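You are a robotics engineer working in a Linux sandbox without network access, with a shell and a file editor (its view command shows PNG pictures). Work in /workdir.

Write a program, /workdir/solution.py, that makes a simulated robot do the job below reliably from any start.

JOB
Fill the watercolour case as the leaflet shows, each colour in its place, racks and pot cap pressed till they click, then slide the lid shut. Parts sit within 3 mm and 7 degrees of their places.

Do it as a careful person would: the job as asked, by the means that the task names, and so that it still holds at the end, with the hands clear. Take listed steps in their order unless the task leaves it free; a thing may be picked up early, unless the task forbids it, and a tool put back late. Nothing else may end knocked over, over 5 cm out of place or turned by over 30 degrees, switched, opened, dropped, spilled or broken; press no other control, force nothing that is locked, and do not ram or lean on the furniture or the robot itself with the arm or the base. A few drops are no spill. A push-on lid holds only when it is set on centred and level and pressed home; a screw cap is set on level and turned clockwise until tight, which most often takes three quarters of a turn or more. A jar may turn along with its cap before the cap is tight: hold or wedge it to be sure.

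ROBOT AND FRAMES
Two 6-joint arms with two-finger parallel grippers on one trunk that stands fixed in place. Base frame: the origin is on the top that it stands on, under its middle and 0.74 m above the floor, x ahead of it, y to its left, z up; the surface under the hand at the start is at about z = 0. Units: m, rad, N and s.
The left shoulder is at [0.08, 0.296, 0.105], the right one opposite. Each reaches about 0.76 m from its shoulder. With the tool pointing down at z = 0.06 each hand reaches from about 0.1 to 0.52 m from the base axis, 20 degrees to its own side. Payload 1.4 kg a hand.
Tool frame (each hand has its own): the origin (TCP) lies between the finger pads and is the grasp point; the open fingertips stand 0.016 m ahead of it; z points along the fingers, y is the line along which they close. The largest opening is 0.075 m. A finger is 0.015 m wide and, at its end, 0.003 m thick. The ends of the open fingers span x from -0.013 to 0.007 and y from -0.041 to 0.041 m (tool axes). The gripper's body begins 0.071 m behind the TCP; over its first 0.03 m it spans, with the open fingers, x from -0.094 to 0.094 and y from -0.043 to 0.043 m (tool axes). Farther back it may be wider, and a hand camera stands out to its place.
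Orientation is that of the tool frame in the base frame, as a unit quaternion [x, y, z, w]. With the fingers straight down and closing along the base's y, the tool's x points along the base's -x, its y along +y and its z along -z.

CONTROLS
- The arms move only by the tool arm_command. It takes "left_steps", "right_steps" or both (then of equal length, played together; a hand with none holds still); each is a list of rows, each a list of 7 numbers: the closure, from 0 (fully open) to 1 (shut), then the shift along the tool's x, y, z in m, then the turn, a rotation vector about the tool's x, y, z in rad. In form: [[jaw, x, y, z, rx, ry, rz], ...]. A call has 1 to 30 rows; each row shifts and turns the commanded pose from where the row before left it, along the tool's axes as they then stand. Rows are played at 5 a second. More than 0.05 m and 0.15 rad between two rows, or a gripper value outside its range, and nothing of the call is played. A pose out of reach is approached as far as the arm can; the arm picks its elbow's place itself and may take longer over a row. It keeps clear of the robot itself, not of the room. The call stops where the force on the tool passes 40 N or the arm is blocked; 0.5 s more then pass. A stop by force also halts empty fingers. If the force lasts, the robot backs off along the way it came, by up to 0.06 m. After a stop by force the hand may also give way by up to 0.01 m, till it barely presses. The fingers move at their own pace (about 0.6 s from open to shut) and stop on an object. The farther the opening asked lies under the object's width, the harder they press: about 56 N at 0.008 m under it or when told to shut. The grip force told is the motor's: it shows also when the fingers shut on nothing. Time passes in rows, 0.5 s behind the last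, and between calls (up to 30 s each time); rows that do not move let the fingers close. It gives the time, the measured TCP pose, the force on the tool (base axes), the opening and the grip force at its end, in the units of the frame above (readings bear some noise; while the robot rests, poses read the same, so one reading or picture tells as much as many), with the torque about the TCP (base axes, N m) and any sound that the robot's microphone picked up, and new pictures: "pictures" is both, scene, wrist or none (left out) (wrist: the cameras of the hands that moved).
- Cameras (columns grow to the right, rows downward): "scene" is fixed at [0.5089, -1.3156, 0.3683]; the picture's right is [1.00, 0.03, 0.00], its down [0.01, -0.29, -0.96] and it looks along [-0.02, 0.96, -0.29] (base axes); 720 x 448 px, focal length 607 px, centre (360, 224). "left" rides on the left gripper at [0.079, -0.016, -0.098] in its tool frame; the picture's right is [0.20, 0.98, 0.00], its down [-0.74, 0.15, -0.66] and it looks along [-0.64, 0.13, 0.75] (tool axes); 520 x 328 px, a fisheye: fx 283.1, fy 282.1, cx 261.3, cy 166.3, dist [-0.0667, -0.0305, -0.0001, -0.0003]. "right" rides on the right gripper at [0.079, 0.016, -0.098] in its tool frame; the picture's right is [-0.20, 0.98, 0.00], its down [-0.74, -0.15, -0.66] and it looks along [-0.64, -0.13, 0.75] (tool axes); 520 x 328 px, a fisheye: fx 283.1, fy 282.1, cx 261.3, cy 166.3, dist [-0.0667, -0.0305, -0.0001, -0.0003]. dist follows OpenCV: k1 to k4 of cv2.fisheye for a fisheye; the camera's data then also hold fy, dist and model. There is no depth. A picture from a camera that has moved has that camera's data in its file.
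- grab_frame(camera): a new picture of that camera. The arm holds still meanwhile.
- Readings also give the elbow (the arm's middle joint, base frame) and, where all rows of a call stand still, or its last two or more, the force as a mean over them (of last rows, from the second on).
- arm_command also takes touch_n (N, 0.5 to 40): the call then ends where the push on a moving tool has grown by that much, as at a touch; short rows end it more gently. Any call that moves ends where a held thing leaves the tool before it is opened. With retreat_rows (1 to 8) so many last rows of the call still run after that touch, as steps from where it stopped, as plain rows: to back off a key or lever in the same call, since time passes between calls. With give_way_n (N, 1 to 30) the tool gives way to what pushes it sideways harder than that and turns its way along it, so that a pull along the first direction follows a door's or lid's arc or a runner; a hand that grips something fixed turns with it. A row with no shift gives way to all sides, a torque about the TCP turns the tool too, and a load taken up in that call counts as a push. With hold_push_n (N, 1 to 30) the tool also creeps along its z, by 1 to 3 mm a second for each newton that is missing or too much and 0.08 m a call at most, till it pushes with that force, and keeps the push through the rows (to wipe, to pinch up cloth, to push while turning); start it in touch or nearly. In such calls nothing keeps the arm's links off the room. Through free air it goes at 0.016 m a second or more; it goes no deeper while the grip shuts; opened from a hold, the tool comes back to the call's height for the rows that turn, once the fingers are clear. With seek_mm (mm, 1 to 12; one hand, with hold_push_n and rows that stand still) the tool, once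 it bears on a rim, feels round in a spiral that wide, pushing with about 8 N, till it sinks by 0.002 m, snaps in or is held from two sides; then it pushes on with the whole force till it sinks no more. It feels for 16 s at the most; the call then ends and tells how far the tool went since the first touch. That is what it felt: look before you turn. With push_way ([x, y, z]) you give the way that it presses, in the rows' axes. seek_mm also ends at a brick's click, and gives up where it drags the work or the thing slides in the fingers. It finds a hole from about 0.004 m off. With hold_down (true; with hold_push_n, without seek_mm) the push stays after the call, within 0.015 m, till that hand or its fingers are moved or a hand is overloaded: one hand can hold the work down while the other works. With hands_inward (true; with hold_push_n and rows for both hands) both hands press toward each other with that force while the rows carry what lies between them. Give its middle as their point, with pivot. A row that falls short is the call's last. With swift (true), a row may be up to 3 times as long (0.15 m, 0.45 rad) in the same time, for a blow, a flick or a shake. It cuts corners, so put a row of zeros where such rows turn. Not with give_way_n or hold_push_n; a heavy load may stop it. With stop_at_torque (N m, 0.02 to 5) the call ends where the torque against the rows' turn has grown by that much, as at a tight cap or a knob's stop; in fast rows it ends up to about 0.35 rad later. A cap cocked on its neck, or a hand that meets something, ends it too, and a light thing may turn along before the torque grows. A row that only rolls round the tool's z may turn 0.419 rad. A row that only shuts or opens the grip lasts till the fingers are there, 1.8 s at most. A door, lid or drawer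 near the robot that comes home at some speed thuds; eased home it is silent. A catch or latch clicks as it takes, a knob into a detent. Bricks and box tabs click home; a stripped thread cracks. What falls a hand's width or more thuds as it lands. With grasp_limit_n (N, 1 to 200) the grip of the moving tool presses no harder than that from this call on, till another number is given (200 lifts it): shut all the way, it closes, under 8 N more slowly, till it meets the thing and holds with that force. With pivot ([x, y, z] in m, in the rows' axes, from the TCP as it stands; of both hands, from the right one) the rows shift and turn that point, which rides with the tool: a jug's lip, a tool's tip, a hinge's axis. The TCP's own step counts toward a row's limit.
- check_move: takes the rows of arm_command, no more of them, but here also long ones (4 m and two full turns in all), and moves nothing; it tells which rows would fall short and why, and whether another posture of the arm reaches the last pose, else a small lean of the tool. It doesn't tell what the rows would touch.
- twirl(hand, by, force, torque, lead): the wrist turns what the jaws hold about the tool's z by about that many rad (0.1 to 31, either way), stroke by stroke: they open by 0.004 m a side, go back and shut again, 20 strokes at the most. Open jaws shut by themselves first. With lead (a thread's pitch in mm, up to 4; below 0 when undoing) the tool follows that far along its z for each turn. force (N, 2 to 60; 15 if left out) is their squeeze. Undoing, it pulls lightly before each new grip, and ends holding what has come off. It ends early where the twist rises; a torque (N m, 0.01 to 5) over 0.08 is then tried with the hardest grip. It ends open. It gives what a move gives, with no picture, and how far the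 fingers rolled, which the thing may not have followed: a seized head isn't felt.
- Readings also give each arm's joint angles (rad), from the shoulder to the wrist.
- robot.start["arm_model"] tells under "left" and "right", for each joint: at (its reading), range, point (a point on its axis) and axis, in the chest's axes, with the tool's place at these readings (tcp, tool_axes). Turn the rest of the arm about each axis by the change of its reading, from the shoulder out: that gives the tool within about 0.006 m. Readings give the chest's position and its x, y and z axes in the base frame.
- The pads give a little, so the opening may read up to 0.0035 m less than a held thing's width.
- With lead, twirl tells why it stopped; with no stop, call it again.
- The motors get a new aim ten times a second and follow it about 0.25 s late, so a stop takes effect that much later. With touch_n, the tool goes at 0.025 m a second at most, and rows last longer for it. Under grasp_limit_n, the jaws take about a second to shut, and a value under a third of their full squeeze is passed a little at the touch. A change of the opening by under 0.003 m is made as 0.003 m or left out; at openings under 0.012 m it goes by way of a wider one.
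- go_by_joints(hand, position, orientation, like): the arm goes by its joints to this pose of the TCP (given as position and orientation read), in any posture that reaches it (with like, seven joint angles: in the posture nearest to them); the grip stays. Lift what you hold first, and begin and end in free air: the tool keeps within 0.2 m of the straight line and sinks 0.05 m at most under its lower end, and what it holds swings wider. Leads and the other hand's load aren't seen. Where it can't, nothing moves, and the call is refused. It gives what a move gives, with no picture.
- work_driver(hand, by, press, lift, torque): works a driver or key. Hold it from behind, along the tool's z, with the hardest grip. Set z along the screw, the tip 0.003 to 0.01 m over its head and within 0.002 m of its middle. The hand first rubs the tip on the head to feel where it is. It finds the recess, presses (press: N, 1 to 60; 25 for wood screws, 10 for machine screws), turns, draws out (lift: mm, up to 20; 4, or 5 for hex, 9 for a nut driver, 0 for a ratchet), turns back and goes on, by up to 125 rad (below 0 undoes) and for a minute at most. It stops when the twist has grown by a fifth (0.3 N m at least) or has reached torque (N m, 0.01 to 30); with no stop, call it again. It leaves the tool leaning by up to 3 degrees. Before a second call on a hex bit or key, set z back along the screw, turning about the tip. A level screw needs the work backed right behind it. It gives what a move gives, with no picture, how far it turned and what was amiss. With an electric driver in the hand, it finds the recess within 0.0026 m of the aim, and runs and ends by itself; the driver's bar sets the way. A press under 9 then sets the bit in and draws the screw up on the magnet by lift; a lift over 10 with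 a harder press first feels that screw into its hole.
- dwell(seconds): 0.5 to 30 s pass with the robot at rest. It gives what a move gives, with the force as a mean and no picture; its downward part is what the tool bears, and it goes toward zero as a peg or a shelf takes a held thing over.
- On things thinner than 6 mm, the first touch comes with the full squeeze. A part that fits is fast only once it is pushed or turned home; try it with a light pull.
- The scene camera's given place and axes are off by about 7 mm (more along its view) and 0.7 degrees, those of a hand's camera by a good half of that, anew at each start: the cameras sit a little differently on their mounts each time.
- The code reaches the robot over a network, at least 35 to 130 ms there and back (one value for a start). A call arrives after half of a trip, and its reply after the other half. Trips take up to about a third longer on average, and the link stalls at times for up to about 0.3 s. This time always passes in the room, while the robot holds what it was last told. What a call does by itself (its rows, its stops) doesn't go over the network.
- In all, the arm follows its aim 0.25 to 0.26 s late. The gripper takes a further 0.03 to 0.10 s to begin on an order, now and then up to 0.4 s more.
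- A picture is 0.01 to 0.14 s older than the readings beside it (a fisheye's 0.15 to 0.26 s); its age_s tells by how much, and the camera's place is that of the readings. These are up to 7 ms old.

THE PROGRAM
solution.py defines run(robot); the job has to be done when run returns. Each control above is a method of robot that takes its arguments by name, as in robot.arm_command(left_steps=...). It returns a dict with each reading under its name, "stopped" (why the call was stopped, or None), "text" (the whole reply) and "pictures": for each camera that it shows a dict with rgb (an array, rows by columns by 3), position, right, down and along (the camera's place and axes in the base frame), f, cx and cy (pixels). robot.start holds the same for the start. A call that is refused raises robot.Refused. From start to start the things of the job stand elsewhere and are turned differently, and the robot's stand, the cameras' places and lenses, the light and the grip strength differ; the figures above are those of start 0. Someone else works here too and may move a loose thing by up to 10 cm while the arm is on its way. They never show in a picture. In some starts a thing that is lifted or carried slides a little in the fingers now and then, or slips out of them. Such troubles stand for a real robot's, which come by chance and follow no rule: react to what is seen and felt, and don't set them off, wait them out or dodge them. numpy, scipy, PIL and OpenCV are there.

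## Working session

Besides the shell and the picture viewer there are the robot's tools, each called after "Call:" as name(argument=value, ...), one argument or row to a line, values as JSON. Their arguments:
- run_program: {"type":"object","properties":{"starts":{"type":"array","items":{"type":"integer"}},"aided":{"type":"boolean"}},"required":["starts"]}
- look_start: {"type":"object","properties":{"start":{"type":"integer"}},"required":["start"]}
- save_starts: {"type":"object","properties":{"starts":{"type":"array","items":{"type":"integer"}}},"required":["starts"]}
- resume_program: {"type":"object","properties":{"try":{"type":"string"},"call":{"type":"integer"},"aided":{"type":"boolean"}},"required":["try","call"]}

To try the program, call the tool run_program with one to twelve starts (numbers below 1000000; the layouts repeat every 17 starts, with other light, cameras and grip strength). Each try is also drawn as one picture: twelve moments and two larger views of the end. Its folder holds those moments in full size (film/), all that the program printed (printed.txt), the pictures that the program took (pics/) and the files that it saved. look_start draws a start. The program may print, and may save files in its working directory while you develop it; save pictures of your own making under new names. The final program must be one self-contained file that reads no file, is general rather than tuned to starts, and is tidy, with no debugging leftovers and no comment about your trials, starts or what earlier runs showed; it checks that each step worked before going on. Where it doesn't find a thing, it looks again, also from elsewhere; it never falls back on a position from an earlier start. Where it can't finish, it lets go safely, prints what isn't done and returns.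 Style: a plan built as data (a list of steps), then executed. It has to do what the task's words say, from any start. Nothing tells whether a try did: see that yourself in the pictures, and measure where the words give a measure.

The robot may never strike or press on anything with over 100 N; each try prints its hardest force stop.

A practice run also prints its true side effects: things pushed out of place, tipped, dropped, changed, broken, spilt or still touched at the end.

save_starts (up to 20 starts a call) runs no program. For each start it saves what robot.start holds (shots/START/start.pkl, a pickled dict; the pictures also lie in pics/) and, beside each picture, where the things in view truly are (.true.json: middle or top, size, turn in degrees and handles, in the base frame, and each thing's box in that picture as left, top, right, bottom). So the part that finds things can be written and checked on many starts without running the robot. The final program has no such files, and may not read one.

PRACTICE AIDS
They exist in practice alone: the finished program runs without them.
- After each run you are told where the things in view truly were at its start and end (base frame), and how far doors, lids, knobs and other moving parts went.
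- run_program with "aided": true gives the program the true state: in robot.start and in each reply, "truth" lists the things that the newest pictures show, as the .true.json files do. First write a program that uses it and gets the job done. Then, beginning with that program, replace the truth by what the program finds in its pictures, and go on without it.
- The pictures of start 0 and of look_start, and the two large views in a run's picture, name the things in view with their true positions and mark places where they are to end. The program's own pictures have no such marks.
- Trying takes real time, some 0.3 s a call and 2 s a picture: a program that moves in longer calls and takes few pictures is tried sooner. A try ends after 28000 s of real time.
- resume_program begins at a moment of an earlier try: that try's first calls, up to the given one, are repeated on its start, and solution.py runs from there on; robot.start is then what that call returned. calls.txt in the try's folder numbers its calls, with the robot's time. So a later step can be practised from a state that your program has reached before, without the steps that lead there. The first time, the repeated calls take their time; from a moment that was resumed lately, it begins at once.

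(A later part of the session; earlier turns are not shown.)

```bash
cd /workdir && grep "^121[6-9]\|^125[3-6]\|^137[89]\|^138[0-2]" runs/069_start210/notes.txt | cut -c1-140; cat src/j_slides.py | sed -n 1,95p; python3 vw.py 069_start210 1216 1222 1253 1378 -s 1 -c 2
```

```text
1216 spot cap None ['0.65', '0.61'] [-2.1 -0.8 2.8 | 0.0 -0.1 -0.1] tilt 0
1216   mouth 0.26 32 False
1218 touch [0.3 0.9 0.3 | 0.2 0.2 0.2] [-5.5  4.8  4.3]
1219 drawn [-53.3  83.9  -0. ] [-4.7 1.6 -10.5 | 0.8 1.3 -0.1] [ 4.8 -3.5  1.2]
1253 spot cap None ['0.65'] [3.9 -0.7 2.7 | 0.2 0.1 -0.1] tilt 1
1253   mouth 0.32 32 False
1255 touch [-3.3 -2.0 -0.4 | 0.2 0.5 -0.4] [-6.6  5.5  3.1]
1256 drawn [-50.6  86.5  -0. ] [-5.6 1.3 -11.0 | 0.9 1.5 -0.2] [ 3.  -4.4  1.3]
1378 spot cap None ['0.58'] [-1.2 -1.7 2.0 | 0.0 -0.2 -0.1] tilt 0
1381 touch [-3.2 -1.1 -0.8 | 0.2 0.2 -0.6] [-3.8  1.7  4.7]
1382 drawn [-47.6  84.7  -0. ] [-2.9 0.3 -2.4 | 0.2 0.3 -0.1] [ 3.8 -3.6  1.5]


# ---------------------------------------------------------------- dragging with a fingertip

SLANTS = np.array([rot_y(-pitch) @ rot_x(side) @ DOWN @ rot_z(roll) for pitch, side, roll in zip(*combinations(
    np.array([-60, -45, -30, -15, 0, 15, 30, 40, 50, 56, 62]) * DEG, np.array([0, -20, 20]) * DEG,
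    np.array([0, -45, 45, -90, 90, -110, 110]) * DEG))])


def fingertip(tools):
    """The point of the shut fingers that touches first, in the tool frame."""
    corners = np.vstack([TIP + (0, side, 0) for side in (0.002, -0.002)])
    weights = np.exp(-(tools[..., 2, :3] @ corners.T) / 0.002)
    return weights @ corners / weights.sum(-1, keepdims=True)


@dataclass
class Drag:
    arm: Arm
    part: Part
    tool: np.ndarray        # as the fingertip touches
    way: np.ndarray
    gain: float


def dragged(part, points, ways):
    """Where a thing gets to when points of it are drawn along ways: it trails behind them."""
    levers = (points - part.middle)[..., :2]
    askew = wrap(heading(ways) - heading(levers))
    rate = ramp(norm(levers), 0.008, 0.02) * norm(levers) / (norm(levers) ** 2 + (0.6 * norm(part.kind.half[:2])) ** 2)
    turn = askew - 2 * np.arctan(np.tan(askew / 2) * np.exp(-rate * norm(ways)))
    return pose(points + ways) @ rot_z(turn) @ pose(-points) @ part.T


def remoteness(room, arms, kind, poses):
    """About how hard a part is to take at each pose: too far, askew out there or by the robot's foot."""
    middles, costs = apply(poses, kind.middle), []
    for arm in arms:
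        out = (middles - arm.root)[..., :2]
        askew = np.sin(yaw_of(poses) - heading(out)) * (not kind.round)
        costs.append((np.maximum(norm(out) - 0.4, 0) / 0.15) ** 2 + 3 * ramp(norm(out), 0.5, 0.68) * askew ** 2)
    near = [box_distance((middles - arm.root)[..., :2], -FOOT[:2], FOOT[:2]) for arm in room.arms] + [norm(middles[..., :2]) - 0.06]
    return np.min(costs, 0) + 3 * ramp(np.min(near, 0), 0.1, 0)


def gains_at(room, part, poses, cost_of, boxes, riders=()):
    """What is gained by drawing a thing, with others on it, to each of some poses, which lie in rows along the ways that lead there."""
    outline = np.vstack([apply(inv(part.T) @ thing.T, thing.kind.rim[::2]) for thing in (part, *riders)])
    gaps = room.plan_gap(np.concatenate([[part.T], poses.reshape(-1, 4, 4)]), outline, boxes)
    free = np.cumprod(gaps[1:].reshape(poses.shape[:-2]) > min(gaps[0] - 0.001, 0.004), -1) > 0
    room_gained = np.minimum(gaps[1:], 0.025).reshape(free.shape) - min(gaps[0], 0.025)
    return np.where(free, cost_of(part.T) - cost_of(poses) + 12 * room_gained, -np.inf)


def fan(count):
    """Level ways in all directions, in so many steps each."""
    return apply(rot_z(np.arange(24) * np.pi / 12), np.outer(np.arange(1, count + 1), (0.012, 0, 0)))


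def board_path(room, board, cost_of):
    """The straight, free way for a board that lowers the cost of its pose most; None if there is little to gain."""
    ways, boxes = fan(13), [(thing.T, *thing.kind.boxes[0]) for thing in (room.case, *room.boards) if thing is not board]
    riders = [part for part in room.parts if part.seat is None and board.covers(part, 0.02)]
    gains = gains_at(room, board, pose(ways) @ board.T, cost_of, boxes, riders) - 12 * norm(ways)
    best = np.unravel_index(gains.argmax(), gains.shape)
    return slide(board.T, pose(ways[best]) @ board.T) if gains[best] > 0.5 else None


def best_drag(room, arms, part, cost_of):
    """The drag of a part that lowers the cost of its pose most; None if there is none."""
    kind, underside = part.kind, apply(part.T, part.kind.corners)[:, 2].min()

    def lies_over(T, low, high):
        return box_distance(apply(inv(T) @ part.T, kind.surface)[:, :2], MM * np.array(low[:2]), MM * np.array(high[:2])).min() < -0.004

    in_the_way = [(T, low, high) for T, low, high in room.boxes([part]) if T[2, 3] + MM * high[2] > underside + 0.002
                  and not (kind in (LID_KIND, RACK_KIND) and lies_over(T, low, high))]
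    ups = np.sign(part.T[2, :3]) * (np.abs(part.T[2, :3]) == np.abs(part.T[2, :3]).max())
    spots = np.c_[(*combinations(*(up * half if up else around(max(half - 0.015, 0), 0.04) for up, half in zip(ups, kind.half))),)]
    points, ways = apply(part.T, kind.middle + spots), fan(8)
    gains = gains_at(room, part, dragged(part, points[:, None, None], ways), cost_of, in_the_way)
    gains -= 2 * norm(ways) + 3 * norm(spots * (ups == 0))[:, None, None]
    boxes = room.boxes([part]) + [(part.T, *box) for box in kind.boxes[1:]]

    @cache
    def touches(arm, spot):
        tools = rot_z(heading(points[spot] - arm.root)) @ SLANTS
        tools = pose(points[spot]) @ tools @ pose(-fingertip(tools))
        costs = tool_costs(room, arm, shift(z=0.003) @ tools, 0, boxes)
        return tools[np.isfinite(costs)], costs[np.isfinite(costs)]

    best = None
    for index in zip(*np.unravel_index(np.argsort(-gains, None), gains.shape)):
        if gains[index] < max(0.3, best.gain + 0.2 if best else 0):
            break
```

View /workdir/pics/a.png

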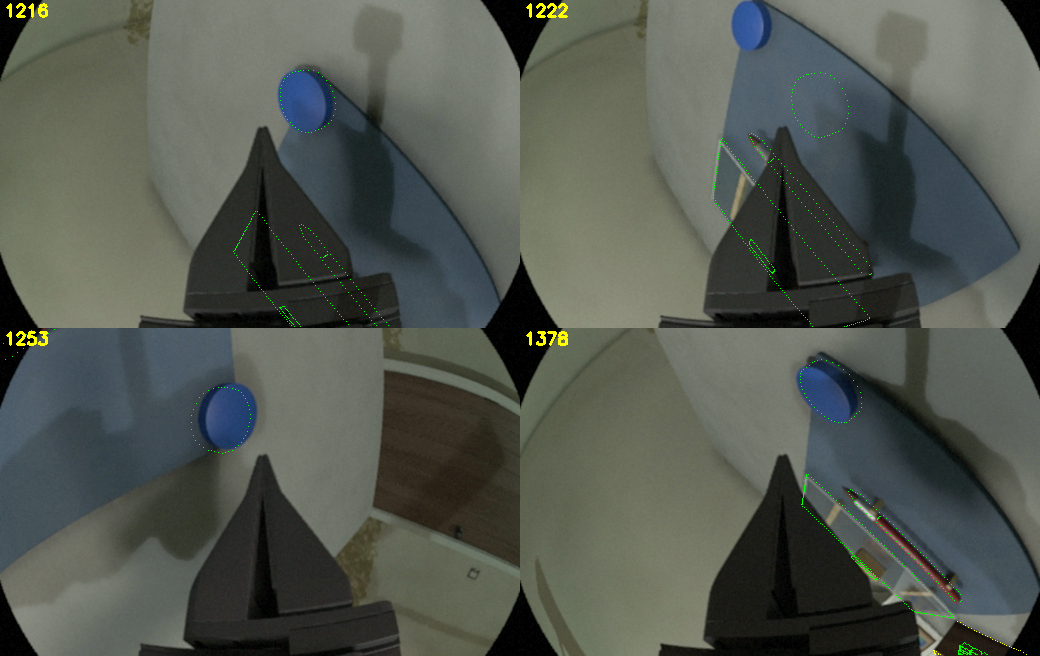

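```bash
cd /workdir && W=125 ./ev.sh 069_start202 330 850 | grep -v "colour\|SITS\|STEP" | cut -c1-125 | head -90
```

```text
345 search 32 views; found [(lid, (0.91)), (brush, (0.66)), (cap, (0.6)), (well, (0.83)), (well, (0.78)), (pot, (0.61)), (gre
400   again [(lid, (0.91)), (brush, (0.74)), (cap, (0.56)), (well, (0.86)), (well, (0.82)), (pot, (0.63)), (green, (0.76)), (
400 == red pan right False cost 0.9 r 0.35 tilt 26>40 w 30 c 0.0
404 spot pan [0.71] [1.6 -1.1 1.3 | -1.6 0.7 -2.6] tilt 174
407 spot pan [0.41] [3.9 8.7 0.4 | -1.3 -1.9 -9.9] tilt 173
411 gap 36.3 53.9 [ 0.8 -0.6 -1.3]
411 TROUBLE red pan the pan was not gripped t2 643s
449 search 8 views; found [(brown, (0.64)), (blue, (0.6)), (pan, (0.67)), (pan, (0.59))] 18
461   again [(lid, (0.91)), (brush, (0.74)), (cap, (0.56)), (well, (0.86)), (well, (0.82)), (pot, (0.63)), (green, (0.76)), (
466 press 6 [-3.0 0.2 2.0 | 0.0 0.5 0.2] [0.  0.4 9.2]
467 press 12 [-3.0 0.2 1.2 | 0.0 0.5 0.2] [ 1.   0.1 13.1]
468 press 17 [-3.0 0.2 -0.0 | 0.0 0.5 0.2] [ 1.5 -0.2 20.2] snap
470 PRESSED
470 == red pan right False cost 1.7 r 0.34 tilt 41>40 w 30 c 0.0
473 spot pan [0.71, 0.50] [-0.6 5.3 3.1 | 3.3 -2.8 4.8] tilt 165
476 spot: hidden
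480 gap 0.0 41.7 [ 0.9 -9.  -0.6]
480 TROUBLE red pan the pan was not gripped t3 753s
517 search 8 views; found [(pan, (0.63)), (pan, (0.61)), (pan, (0.6))] 18
517   again [(lid, (0.91)), (brush, (0.74)), (cap, (0.56)), (well, (0.86)), (well, (0.82)), (pot, (0.63)), (green, (0.76)), (
517 == red pan right False cost 0.3 r 0.38 tilt 24>48 w 30 c 0.0
521 spot pan [0.73, 0.81] [-1.9 -2.2 -0.1 | 1.3 19.2 1.6] tilt 180
521 replan gap 2.5 [-1.9 -2.2 0.4 | 1.3 19.2 1.6]
521 == red pan right False cost 1.4 r 0.37 tilt 37>32 w 20 c 0.0
524 spot pan [0.51, 0.64] [-12.2 -8.0 -1.8 | -2.5 -11.3 2.4] tilt 169
524 replan gap -2.2 [-12.2 -8.0 -0.1 | -2.5 -11.3 2.4]
524 TROUBLE red pan the red pan is out of reach t4 848s
634 search 32 views; found [(lid, (0.89)), (brush, (0.74)), (cap, (0.58)), (well, (0.77)), (well, (0.76)), (pot, (0.56)), (gr
672   again [(lid, (0.89)), (brush, (0.72)), (cap, (0.59)), (well, (0.78)), (well, (0.76)), (pot, (0.58)), (green, (0.82)), (
672 == red pan right False cost 1.7 r 0.22 tilt 39>24 w 30 c 0.0
676 spot pan [0.82] [2.5 0.2 6.6 | 0.0 -0.1 -0.1] tilt 91
679 spot pan [0.86] [-0.2 0.3 0.2 | 0.0 0.0 -0.1] tilt 91
681 gap 29.0 53.9 [-1.3 -1.8  0.5]
685 held [0.62, 0.63, 0.63] 18 [-0.6 0.1 0.1 | -0.1 0.1 -0.0] gap 28.8
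691 spot pan [0.74] [-6.3 8.2 -1.1 | -0.1 -0.0 -0.3] tilt 0
691 == red pan right True cost 0.1 r 0.29 tilt 8>8 w 30 c 0.0
694 spot pan red [0.71] [3.8 -4.2 0.0 | 0.0 0.1 -0.6] tilt 0
697 spot pan red [0.66] [-0.5 0.1 -0.1 | -0.2 -0.1 -0.8] tilt 0
699 gap 29.0 54.0 [ 0.2 -0.4  0.4]
706 held [0.70, 0.70, 0.70] 62 [-0.5 -0.1 -0.0 | 0.2 0.4 -0.0] gap 29.0
711 held [0.70, 0.70, 0.69] 46 [0.1 -0.1 0.2 | -0.2 0.6 -0.2] gap 29.0
711 OFF [-0.5 -0.6 2.9 | -0.4 0.5 0.0] [ 4.8 -0.1  2.3]
719 == pink pan right True cost 0.0 r 0.33 tilt 0>0 w 30 c 0.0
723 spot pan pink [0.71] [-2.1 -1.6 2.0 | 0.0 -0.2 -0.3] tilt 1
726 spot pan pink [0.60] [0.4 -0.1 -0.0 | -0.1 -0.0 1.0] tilt 1
728 gap 29.0 53.3 [ 0.6 -2.5  0.2]
732 held [0.58, 0.59, 0.59] 62 [-1.1 -0.2 0.0 | 0.1 0.1 0.2] gap 29.0
737 held [0.56, 0.57, 0.57] 46 [-0.1 0.1 0.2 | -0.0 0.5 -0.2] gap 29.0
737 OFF [0.1 -0.5 2.4 | -0.4 -0.1 -0.0] [-3.9 -0.7  1.1]
744 == purple pan right False cost 2.5 r 0.08 tilt 23>23 w 20 c 0.0
747 spot pan purple [0.62] [-0.3 -0.3 0.4 | -0.0 -0.0 -1.2] tilt 0
750 spot pan purple [0.61] [-0.0 0.7 -0.1 | 0.0 -0.0 0.9] tilt 0
753 gap 18.9 53.6 [ 0.7  0.4 -0.1]
757 held [0.54, 0.54, 0.53] 59 [-0.1 -0.8 0.0 | 0.1 0.4 -0.1] gap 18.9
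763 spot pan purple [0.63] [-2.1 1.2 4.4 | 0.0 -0.0 -0.6] tilt 0
763 == purple pan right True cost 0.0 r 0.29 tilt 0>0 w 30 c 0.0
766 spot pan purple [0.78] [3.4 -1.8 -3.7 | 0.0 0.0 0.0] tilt 0
769 spot pan purple [0.72] [0.0 0.4 -0.2 | 0.0 -0.0 0.2] tilt 0
771 gap 29.0 53.8 [ 1.1 -0.3 -0.1]
776 held [0.70, 0.71, 0.71] 62 [-0.2 -0.0 0.3 | 0.1 1.0 0.4] gap 29.0
781 held [0.70, 0.71, 0.70] 46 [-0.1 -0.2 0.2 | 0.1 0.7 -0.4] gap 29.0
781 OFF [0.1 -0.4 1.6 | 0.8 -1.2 0.4] [ 2.8 -1.5  2.6]
788 TROUBLE blue pan the blue pan is out of reach t5 1419s
825 search 8 views; found [(brown, (0.59)), (pan, (0.64)), (pan, (0.62))] 18
831   again [(lid, (0.89)), (brush, (0.72)), (cap, (0.59)), (well, (0.78)), (well, (0.76)), (pot, (0.58)), (green, (0.82)), (
831 == blue pan right False cost 0.5 r 0.37 tilt 24>48 w 30 c 0.0
834 spot pan [0.77, 0.81] [0.4 0.6 3.0 | 4.1 10.5 2.6] tilt 180
837 spot pan [0.85] [1.1 -4.6 -0.1 | 0.0 -0.0 -0.2] tilt 180
840 gap 0.0 38.8 [-0.5  0.9  0.6]
840 TROUBLE blue pan the pan was not gripped t6 1578s
```

```bash
cd /workdir && grep -n "TROUBLE\|heard\|thud" runs/069_start202/notes.txt | head -6 | cut -c1-160; python3 vw.py 069_start202 404 407 473 521 524 834 837 -s 1.6 -z 92 -c 4
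```

```text
25:103   >> heard: snap
47:139   >> heard: snap
93:201 TROUBLE red pan the pan is not where it was t0 341s
102:233 TROUBLE red pan the pan is not where it was t1 379s
127:411   >> heard: pop
130:411 TROUBLE red pan the pan was not gripped t2 643s
```

View /workdir/pics/a.png

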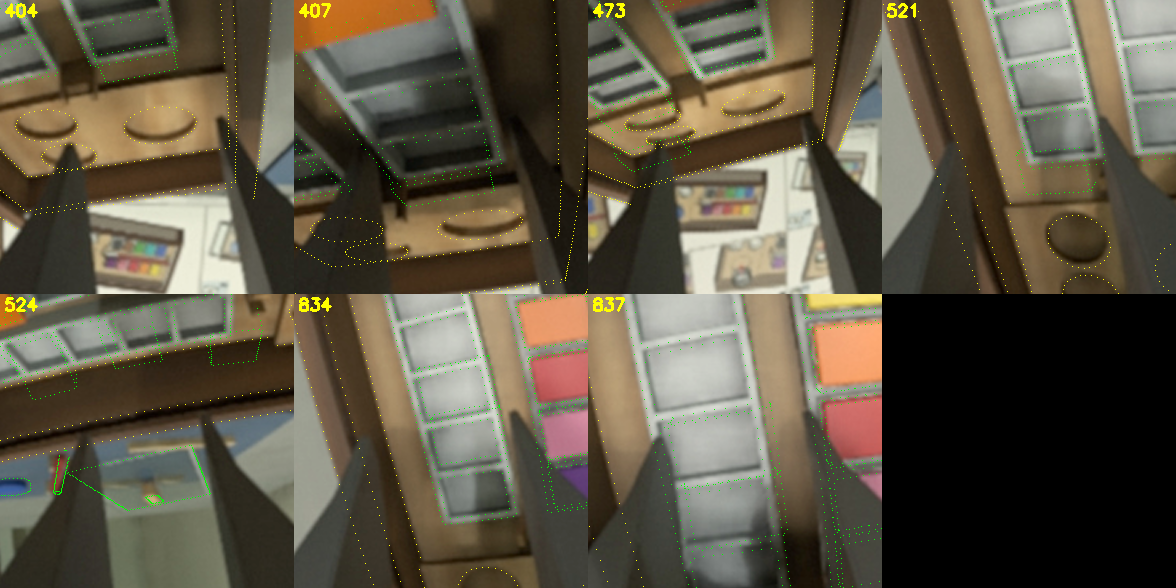

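```bash
cd /workdir && W=330 ./ev.sh 069_start202 190 400 | grep -v "colour\|SITS\|STEP" | sed 's/(//g; s/)//g' | head -12; cat t111.py | head -12; python3 t111.py 069_start202 s6 t0 t1 t2 t5; python3 vw.py 069_start202 201 233 -s 1.15 -c 2
```

```text
191 == drag red gain 2.7 [-0.  0. 14.] [-83.1 -48.    0. ] tilt 15
195 spot pan red [0.83, 0.84] [0.1 -3.1 1.8 | 1.1 2.2 2.3] tilt 14
198 drawn [-80.5 -60.2  -0. ] [1.8 -9.7 -8.4 | -2.8 -0.4 0.6] [1.  2.  0.3]
201 spot pan red [0.26] [22.1 3.1 -1.7 | -0.0 -0.0 20.7] tilt 0
201 TROUBLE red pan the pan is not where it was t0 341s
223 search 7 views; found [pan, 0.67] 18
223 == drag pan gain 2.4 [ 0. -0. -0.] [-83.1  48.    0. ] tilt 50
227 spot pan [0.73, 0.32, 0.41] [-1.1 7.5 6.5 | 5.2 10.2 -6.8] tilt 141
230 drawn [-88.2  50.8  -0. ] [-9.9 3.7 -18.8 | 0.9 3.5 -0.0] [ 5.2 -3.2  0.3]
233 spot pan [0.26] [5.1 -13.2 0.0 | -0.0 -0.0 32.7] tilt 180
233 TROUBLE red pan the pan is not where it was t1 379s
345 search 32 views; found [lid, 0.91, brush, 0.66, cap, 0.6, well, 0.83, well, 0.78, pot, 0.61, green, 0.76, brown, 0.67, teal, 0.64, blue, 0.64, purple, 0.62, black, 0.62, pink, 0.57, pan, 0.61] 18
from dl import *
for ck in sys.argv[2:]:
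    w=loadck(sys.argv[1],ck);print(ck,' '.join('%s(%.0f %.0f %.0f t%.0f s%.2f)'%(p.colour or p.kind.name,*p.middle/MM,tilt_of(p.T)/DEG,p.score) for p in w.room.parts if p.seat is None),'case (%.0f %.0f y%.0f)'%(*w.room.case.T[:2,3]/MM,yaw_of(w.room.case.T)/DEG))
s6 lid(797 -474 12 t6 s0.86) brush(621 -538 18 t0 s0.75) cap(614 -602 11 t0 s0.64) well(606 -691 9 t14 s0.73) well(437 -720 8 t1 s0.73) pot(465 -632 11 t0 s0.62) green(363 21 6 t19 s0.76) red(22 -82 7 t17 s0.74) black(169 -66 13 t0 s0.73) teal(120 -182 13 t0 s0.67) orange(377 -92 13 t0 s0.66) purple(122 -255 7 t1 s0.65) blue(247 -67 13 t0 s0.63) brown(265 -200 13 t0 s0.61) pan(711 -555 22 t149 s0.47) case (424 -302 y67)
t0 lid(797 -474 12 t6 s0.86) brush(621 -538 18 t0 s0.75) cap(614 -602 11 t0 s0.64) well(606 -691 9 t14 s0.73) well(437 -720 8 t1 s0.73) pot(465 -632 11 t0 s0.62) green(363 21 6 t19 s0.76) red(-58 -147 7 t0 s0.74) black(169 -66 13 t0 s0.73) teal(120 -182 13 t0 s0.67) purple(122 -255 7 t1 s0.65) blue(247 -67 13 t0 s0.63) brown(265 -200 13 t0 s0.61) pan(711 -555 22 t149 s0.47) case (424 -303 y67)
t1 lid(797 -474 12 t6 s0.86) brush(621 -538 18 t0 s0.75) cap(614 -602 11 t0 s0.64) well(606 -691 9 t14 s0.73) well(437 -720 8 t1 s0.73) pot(465 -632 11 t0 s0.62) green(363 21 6 t19 s0.76) black(169 -66 13 t0 s0.73) teal(120 -182 13 t0 s0.67) purple(122 -255 7 t1 s0.65) blue(247 -67 13 t0 s0.63) brown(265 -200 13 t0 s0.61) pan(623 -500 13 t180 s0.47) pan(6 -92 10 t91 s0.67) case (424 -303 y67)
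t2 lid(754 -507 14 t3 s0.91) brush(613 -527 18 t1 s0.74) cap(614 -599 11 t0 s0.56) well(439 -718 8 t1 s0.86) well(606 -687 10 t15 s0.82) pot(466 -630 11 t1 s0.63) green(362 20 5 t15 s0.76) brown(264 -199 13 t0 s0.66) purple(121 -254 7 t0 s0.65) teal(118 -180 14 t0 s0.59) pan(5 -91 10 t91 s0.66) pan(415 -387 26 t161 s0.62) pan(440 -327 24 t163 s0.62) pan(412 -268 22 t173 s0.59) case (426 -300 y67)
t5 lid(754 -506 14 t3 s0.89) brush(613 -529 18 t0 s0.72) cap(613 -600 11 t0 s0.59) well(605 -689 9 t14 s0.78) well(439 -718 8 t1 s0.76) pot(467 -630 11 t1 s0.58) green(362 20 7 t17 s0.82) teal(119 -180 13 t0 s0.71) black(407 -387 55 t13 s0.63) brown(265 -198 13 t0 s0.60) case (422 -296 y67)
```

View /workdir/pics/a.png

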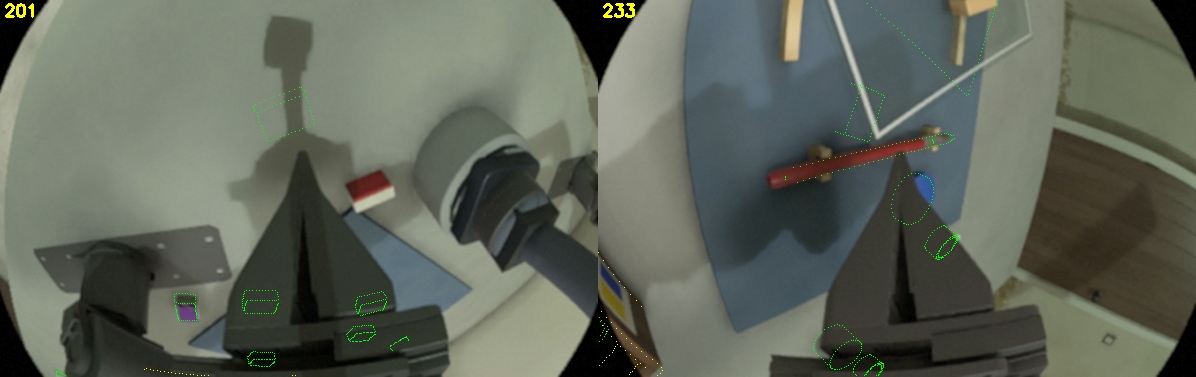

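```bash
cd /workdir && python3 - <<'E'
from ed import *
f='src/f_parts.py'
sub(f,"LOOK_ALIKES =",'''WHITE_BARS = {RACK_KIND: bars(RACK[0] - 1.5, RACK[1] - 1.5, CELL_FLOOR, RACK[2], 6), LID_KIND: bars(*LID_BAND, 0, LID[2], 2)}
LOOK_ALIKES =''')
sub(f,"class Kind:",'''def bars(x, y, low, high, rungs):
    """The corners of each bar of a level, ladder-like frame given in mm."""
    ends = [((-x, side), (x, side)) for side in (y, -y)] + [((rung, -y), (rung, y)) for rung in np.linspace(-x, x, rungs)]
    return [MM * box_corners((*np.subtract(a, 1.5), low), (*np.add(b, 1.5), high)) for a, b in ends]


class Kind:''')
f='src/i_find.py'
sub(f,'''        """A part's merit, less if it lies in an unlikely way or where a close look has found none."""''','''        """A part's merit, less if it lies in an unlikely way or place, or where a close look has found none."""''')
sub(f,"        misses = sum(",'''        if room.case.covers(part) and not any(other.kind is part.kind and other.seat is None for other in room.carried):
            unlikely += 0.2
        misses = sum(''')
sub(f,'''        for way_up, leaning in [(k, False) for k in range(len(kinds[0].rests))] + [(0, True)]:
            for kind in filter(room.missing, kinds):
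                rest = kind.rests[way_up]
''','''        for way_up, leaning in [(k, False) for k in range(len(kinds[0].rests))] + [(0, True)]:
            for kind in filter(room.missing, kinds):
                rest, outside, inside = kind.rests[way_up], views, case_views
                if kind is PAN_KIND and way_up:     # with its paint hidden it looks like any white corner
                    white = [apply(part.T, bar) for part in room.parts for bar in WHITE_BARS.get(part.kind, ())]
                    outside, inside = ([view.without(white) for view in some] for some in (views, case_views))
''')
sub(f,"resting_part(room, kind, T, views) for T in places","resting_part(room, kind, T, outside) for T in places")
sub(f,"parts_in_case(room, kind, rest, case_views, floors, leaning)\n","parts_in_case(room, kind, rest, inside, floors, leaning)\n")
sub('src/g_room.py',"        self.random =","        self.carried = []       # parts that have been in a hand\n        self.random =")
sub('src/k_handler.py',"        arm.glide(hover(arm.tool), pace=0.02, still=2)\n","        self.room.carried.append(part)\n        arm.glide(hover(arm.tool), pace=0.02, still=2)\n")
sub('src/l_worker.py',"key=lambda part: (part.colour != step.colour, norm(part.middle - (self.room.case.T @ step.T)[:3, 3])))","key=lambda part: norm(part.middle - self.room.case.middle) if part.colour == step.colour else 2 - part.score)")
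s=open('dl.py').read().replace("    return U(open(rundir(run)+'/ck_%s.pkl'%name,'rb')).load()[1]","    w=U(open(rundir(run)+'/ck_%s.pkl'%name,'rb')).load()[1]\n    if w.room and not hasattr(w.room,'carried'): w.room.carried=[Part(k,np.eye(4)) for k in KINDS]\n    return w");open('dl.py','w').write(s)
sub('dev.py',"% RESUME)[0])\n","% RESUME)[0])\n            if w.room and not hasattr(w.room, 'carried'): w.room.carried = [Part(k, np.eye(4)) for k in (PAN_KIND, CAP_KIND, WELL_KIND, POT_KIND)]\n")
E
./build.sh; python3 - <<'E'
from vw import *
V,_=views_of('069_start202');print([c for c in V if 233<c<=460 or 788<c<832])
E
```

```text
[237, 240, 243, 246, 249, 252, 255, 258, 261, 264, 267, 270, 274, 277, 280, 283, 286, 289, 292, 295, 298, 301, 304, 307, 310, 313, 316, 319, 323, 326, 329, 333, 336, 339, 342, 345, 348, 351, 354, 357, 360, 363, 366, 369, 372, 375, 378, 381, 384, 387, 390, 393, 397, 400, 404, 407, 416, 419, 422, 425, 428, 431, 434, 437, 440, 443, 446, 449, 452, 455, 458, 792, 795, 798, 801, 804, 807, 810, 813, 816, 819, 822, 825, 828, 831]
```

```bash
cd /workdir && R=9 python3 t125.py 069_start202 t1 234-333 334-345; python3 t125.py 069_start202 t2 412-437 438-449; R=.3 python3 t125.py 069_start202 t5 789-813 814-825; W=118 ./ev.sh 069_start202 1490 2060 | grep -v "colour\|SITS\|STEP\|search\|again" | head -60
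```

```text
32 4 17s lid(754 -507 14 t3 s0.91) brush(613 -529 16 t2 s0.64) cap(613 -601 10 t1 s0.88) well(438 -718 8 t1 s0.83) well(606 -687 9 t16 s0.79) pot(466 -629 11 t1 s0.62) green(363 20 5 t16 s0.76) brown(264 -200 13 t0 s0.66) teal(121 -182 13 t0 s0.64) blue(247 -68 13 t0 s0.62) purple(123 -254 7 t1 s0.61) black(170 -66 13 t1 s0.60) pink(348 -137 13 t1 s0.57) pan(7 -91 10 t91 s0.61)
8 4 11s brown(265 -199 13 t1 s0.66) blue(247 -66 13 t1 s0.60) pink(348 -136 13 t0 s0.52) black(444 -310 55 t9 s0.50)
8 4 10s brown(265 -199 13 t0 s0.59) black(405 -387 56 t7 s0.57) teal(120 -180 13 t0 s0.55) blue(247 -66 13 t0 s0.48)
1496 == green pan right False cost 0.2 r 0.44 tilt 13>30 w 20 c 0.0
1499 spot pan green [0.80, 0.81] [1.0 3.8 -1.6 | 0.9 -3.5 -0.1] tilt 15
1502 spot pan green [0.57] [-0.1 -1.6 -0.1 | -1.8 0.8 -0.4] tilt 17
1506 gap 19.1 54.2 [ 0.5 -0.  -0.5]
1510 held [0.54, 0.57, 0.56] 59 [-1.8 -0.3 -0.1 | -0.2 -0.8 -0.6] gap 19.1
1516 spot pan green [0.76] [2.4 4.7 -1.7 | -0.0 0.0 0.2] tilt 0
1516 == green pan right True cost 0.8 r 0.31 tilt 15>15 w 30 c 0.6
1519 spot pan green [0.76] [-4.2 -6.6 2.0 | 0.0 -0.1 -0.5] tilt 0
1522 spot pan green [0.74] [0.7 1.2 -0.1 | 0.0 0.0 0.1] tilt 0
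1524 gap 29.2 53.7 [-0.5  0.7  0.1]
1528 held [0.31, 0.61, 0.60] 62 [2.6 0.6 0.0 | 0.1 -2.9 2.7] gap 29.2
1528 TROUBLE green pan the green pan would not go in t13 2706s
1571 == put away tilt 18 lean 0
1575 held [0.74, 0.75, 0.74] 62 [0.3 -0.5 0.2 | 0.1 -1.1 -0.4] gap 29.0
1581 spot pan green [0.72] [-0.2 2.0 0.4 | 0.1 -0.1 -0.7] tilt 0
1581 TROUBLE green pan the green pan is out of reach t14 2813s
1725 TROUBLE green pan the green pan is out of reach t15 3025s
1856 TROUBLE green pan the right arm has no free way t16 3194s
2021 == green pan right True cost 0.1 r 0.31 tilt 7>8 w 30 c 0.0
2025 spot pan green [0.70] [1.1 0.3 -2.3 | 0.1 -0.1 -1.1] tilt 0
2028 spot pan green [0.53] [-0.7 -0.4 -0.2 | -0.1 0.1 -0.1] tilt 1
2030 gap 29.0 54.0 [ 1.3 -0.2  0.3]
2034 held [0.63, 0.62, 0.62] 62 [-1.4 -0.1 -0.2 | 0.1 -0.7 0.1] gap 29.0
2039 held [0.48, 0.53, 0.53] 46 [0.5 -0.1 0.2 | 0.4 1.9 -0.1] gap 29.0
2039 OFF [-1.6 0.2 2.5 | -0.9 1.4 -0.2] [-4.7  1.1  1.5]
2046 == brown pan right True cost 1.4 r 0.32 tilt 22>0 w 30 c 0.6
2049 spot pan brown [0.77, 0.68] [-2.5 -6.5 0.2 | -0.4 0.0 0.0] tilt 21
2052 spot pan brown [0.42] [-2.8 -0.2 -0.1 | -0.2 -0.5 -0.7] tilt 22
2055 gap 0.0 38.9 [-0.7 10.  -0.7]
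2055 TROUBLE brown pan the pan was not gripped t17 3479s
```

```bash
cd /workdir && python3 - <<'E'
from ed import *
sub('src/i_find.py','''    return [examine(kind, T, views, (0.003, 0.003, 0.004, 0.25, 0.25, 0.15), hidden=room.behind_walls) for T in guesses]
''','''    parts = [examine(kind, T, views, (0.003, 0.003, 0.004, 0.25, 0.25, 0.15), hidden=room.behind_walls) for T in guesses]
    return [part for part in parts for points in [apply(part.T, kind.surface)] if (points[:, 2] - room.support(points, 0.003)).min() < 0.006]
''')
E
./build.sh; grep "^204[6-9]\|^205[0-5]" runs/069_start202/notes.txt | cut -c1-120; grep -B9 "not gripped" runs/069_start206/notes.txt | grep -v "colour\|settle\|EXC" | sed "s/np.float64//g; s/ None//g; s/'//g" | cut -c1-110
```

```text
2046 case 0.73 n 594 [-0.3 -0.6 0.3 | -0.2 0.3 -0.2]
2046 case 0.70 n 507 [-1.1 -0.9 0.8 | -0.3 0.5 -0.1]
2046 SITS pan [0.71, 0.57] [-0.1 -0.2  1.2] None
2046 STEP brown pan s13 3465s
2046 == brown pan right True cost 1.4 r 0.32 tilt 22>0 w 30 c 0.6
2049 spot pan brown ['0.77', '0.68'] [-2.5 -6.5 0.2 | -0.4 0.0 0.0] tilt 21
2049 case 0.67 n 624 [2.2 2.3 -0.1 | -0.2 0.2 0.2]
2051   >> heard: pop
2051 feel: seen -4.1 felt [-1.3  6.7] [-3.3 -2.8 19.6] step 14 depth 8
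2052 spot pan brown ['0.42'] [-2.8 -0.2 -0.1 | -0.2 -0.5 -0.7] tilt 22
2052 miss [ 1.5 -3.2  7.5]
2053   >> heard: snap
2054 settle [ 0.3 -2.3 -0.7] [0.0 0.0 -1000.0 | 802.1 -0.0 57.3] [-600.0 -900.0 -1000.0 | 137.5 57.3 28.6]
2055 gap 0.0 38.9 [-0.7 10.  -0.7]
2055 EXC 
2055 TROUBLE brown pan the pan was not gripped t17 3479s
466 STEP brown pan
466 == brown pan left True cost 0.2 r 0.48 tilt 13>15 w 30 c 0.0
472 spot pan brown [0.67, 0.55] [-3.2 1.3 1.5 | 2.3 -0.5 -1.1] tilt 17
472 case 0.76 n 454 [-1.5 -2.7 4.3 | -0.5 0.5 0.2]
474 spot pan brown [0.67] [-4.5 -0.1 2.3 | 4.5 -1.2 2.1] tilt 14
474 miss [-4.2  2.5  5.4]
477 gap 0.0 35.4 [ 0.  -0.9  0.4]
477 TROUBLE brown pan the pan was not gripped t1 694s
--
628 replan gap 7.2 [-9.2 -7.8 -0.8 | -30.6 1.7 -12.4]
628 == brown pan right False cost 0.5 r 0.29 tilt 32>30 w 20 c 0.0
631 spot pan [0.77, 0.54] [9.2 -2.1 2.5 | -3.1 -2.7 2.1] tilt 148
631 case 0.76 n 526 [-1.2 -0.4 -0.2 | 0.2 0.6 0.2]
633 feel: seen 1.9 felt [1. 1.] [ 1.1 -4.  11.6] step 14 depth 8
634 spot pan [0.38] [-1.4 0.1 -0.1 | 1.0 0.4 0.1] tilt 149
634 miss [ 8.6 -0.6  8. ]
636 gap 5.8 51.6 [1.3 3.4 0.5]
636 TROUBLE brown pan the pan was not gripped t2 1015s
--
695 == brown pan right False cost 0.2 r 0.33 tilt 8>8 w 20 c 0.0
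698 spot pan brown [0.44, 0.15] [-4.6 16.6 -10.8 | -8.2 0.6 0.1] tilt 7
698 case 0.78 n 597 [2.6 3.8 0.5 | 0.2 0.7 0.1]
700 spot pan brown [0.44] [-0.3 1.4 -2.8 | -1.7 0.9 0.0] tilt 6
700 miss [ 1.9  1.6 -2.1]
703 gap 0.0 39.6 [-0.5  0.   0.5]
703 TROUBLE brown pan the pan was not gripped t3 1269s
```

```bash
cd /workdir && python3 vw.py 069_start202 2049 2052 -s 1.6 -z 92 -c 2; cp pics/a.png pics/b.png; python3 vw.py 069_start206 472 474 628 631 698 700 -s 1.6 -z 92 -c 4; python3 - <<'E'
import cv2,numpy as np
a=cv2.imread('/workdir/pics/a.png');b=cv2.imread('/workdir/pics/b.png');a[-b.shape[0]:,-b.shape[1]:]=b;cv2.imwrite('/workdir/pics/a.png',a)
E
W=200 ./ev.sh 069_start206 380 466 | grep -v "colour\|SITS\|STEP" | head -20
```

```text
382 held [0.65, 0.66, 0.65] 62 [-0.6 0.2 0.1 | 0.1 -0.4 -0.1] gap 29.0
387 held [0.66, 0.69, 0.68] 46 [-0.5 -0.0 -0.0 | 0.0 -1.5 -0.3] gap 29.0
387 OFF [-0.2 0.2 2.8 | 1.3 0.9 0.6] [ 2.7 -2.9  1.7]
394 == brown pan left False cost 0.3 r 0.15 tilt 23>39 w 30 c 0.0
397 spot pan [0.85] [2.8 -2.5 0.8 | 0.1 -0.1 2.3] tilt 91
400 spot pan [0.55] [-3.3 -1.4 -0.3 | 0.1 0.2 -2.4] tilt 91
403 gap 29.0 51.1 [ 0.2 -0.6  0.3]
407 held [0.73, 0.76, 0.76] 62 [-3.0 -0.1 -0.2 | 0.3 -0.3 -0.7] gap 29.0
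413 spot pan [0.38] [-6.2 0.1 -0.9 | -0.0 0.0 1.3] tilt 0
413 TROUBLE brown pan the pan is not where it was t0 625s
460 search 10 views; found [(brown, (0.6))] 18
466   again [(lid, (0.93)), (brush, (0.77)), (cap, (0.58)), (well, (0.84)), (well, (0.75)), (pot, (0.65)), (black, (0.67)), (brown, (0.6))] 18
466 == brown pan left True cost 0.2 r 0.48 tilt 13>15 w 30 c 0.0
```

View /workdir/pics/a.png

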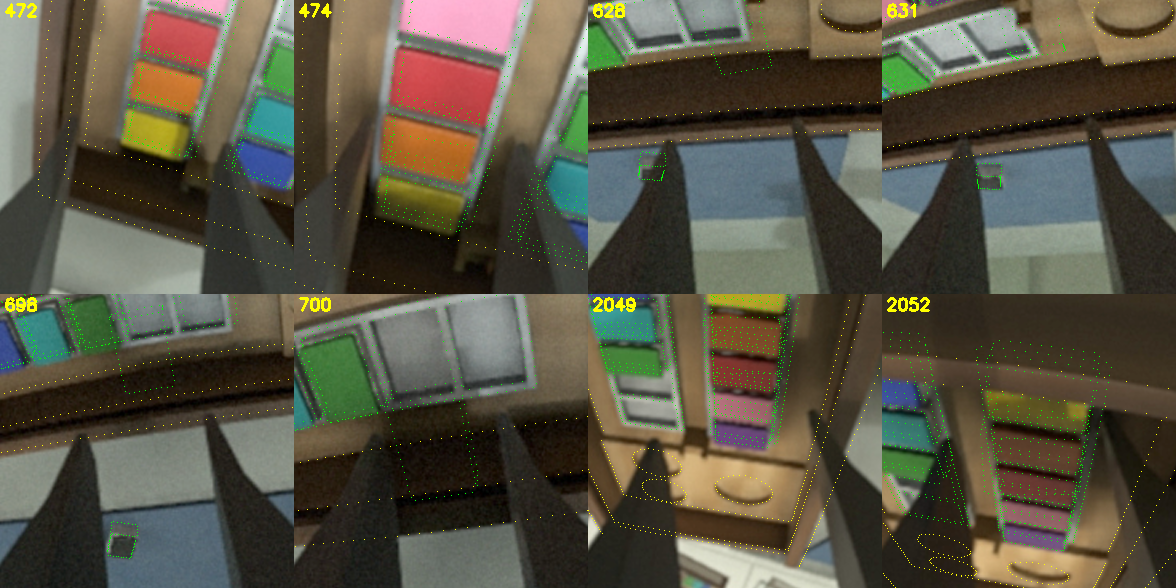

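```bash
cd /workdir && python3 t130.py pan 069; python3 - <<'E' > /tmp/l.txt
import re,glob
out=[]
for d in sorted(glob.glob('/workdir/runs/069_*')):
    L=open(d+'/notes.txt').readlines()
    for i,l in enumerate(L):
        if 'TROUBLE' in l and 'pan is not where' in l:
            s=[x for x in L[max(0,i-4):i] if ' spot pan' in x][-1];out.append('%s:%s'%(d[-3:],s.split()[0]))
print(*out)
E
cat /tmp/l.txt; python3 t133.py pan $(cut -d' ' -f1-16 /tmp/l.txt)
```

```text
409
201:343 202:201 202:233 203:444 204:305 206:413 207:380 207:430 208:268 208:347 209:248 209:304 209:433 209:620 209:666 209:837 209:1734 209:1771 209:1911 209:1951 209:2110 210:634 210:665Traceback (most recent call last):
  File "/workdir/t133.py", line 4, in <module>
    r,c=a.split(':');d=[d for d in D if d['run'].endswith(r) and d['call']==int(c)][-1];v,T=d['view'],d['T']
                       ~~~~~~~~~~~~~~~~~~~~~~~~~~~~~~~~~~~~~~~~~~~~~~~~~~~~~~~~~~~~^^^^
IndexError: list index out of range
```

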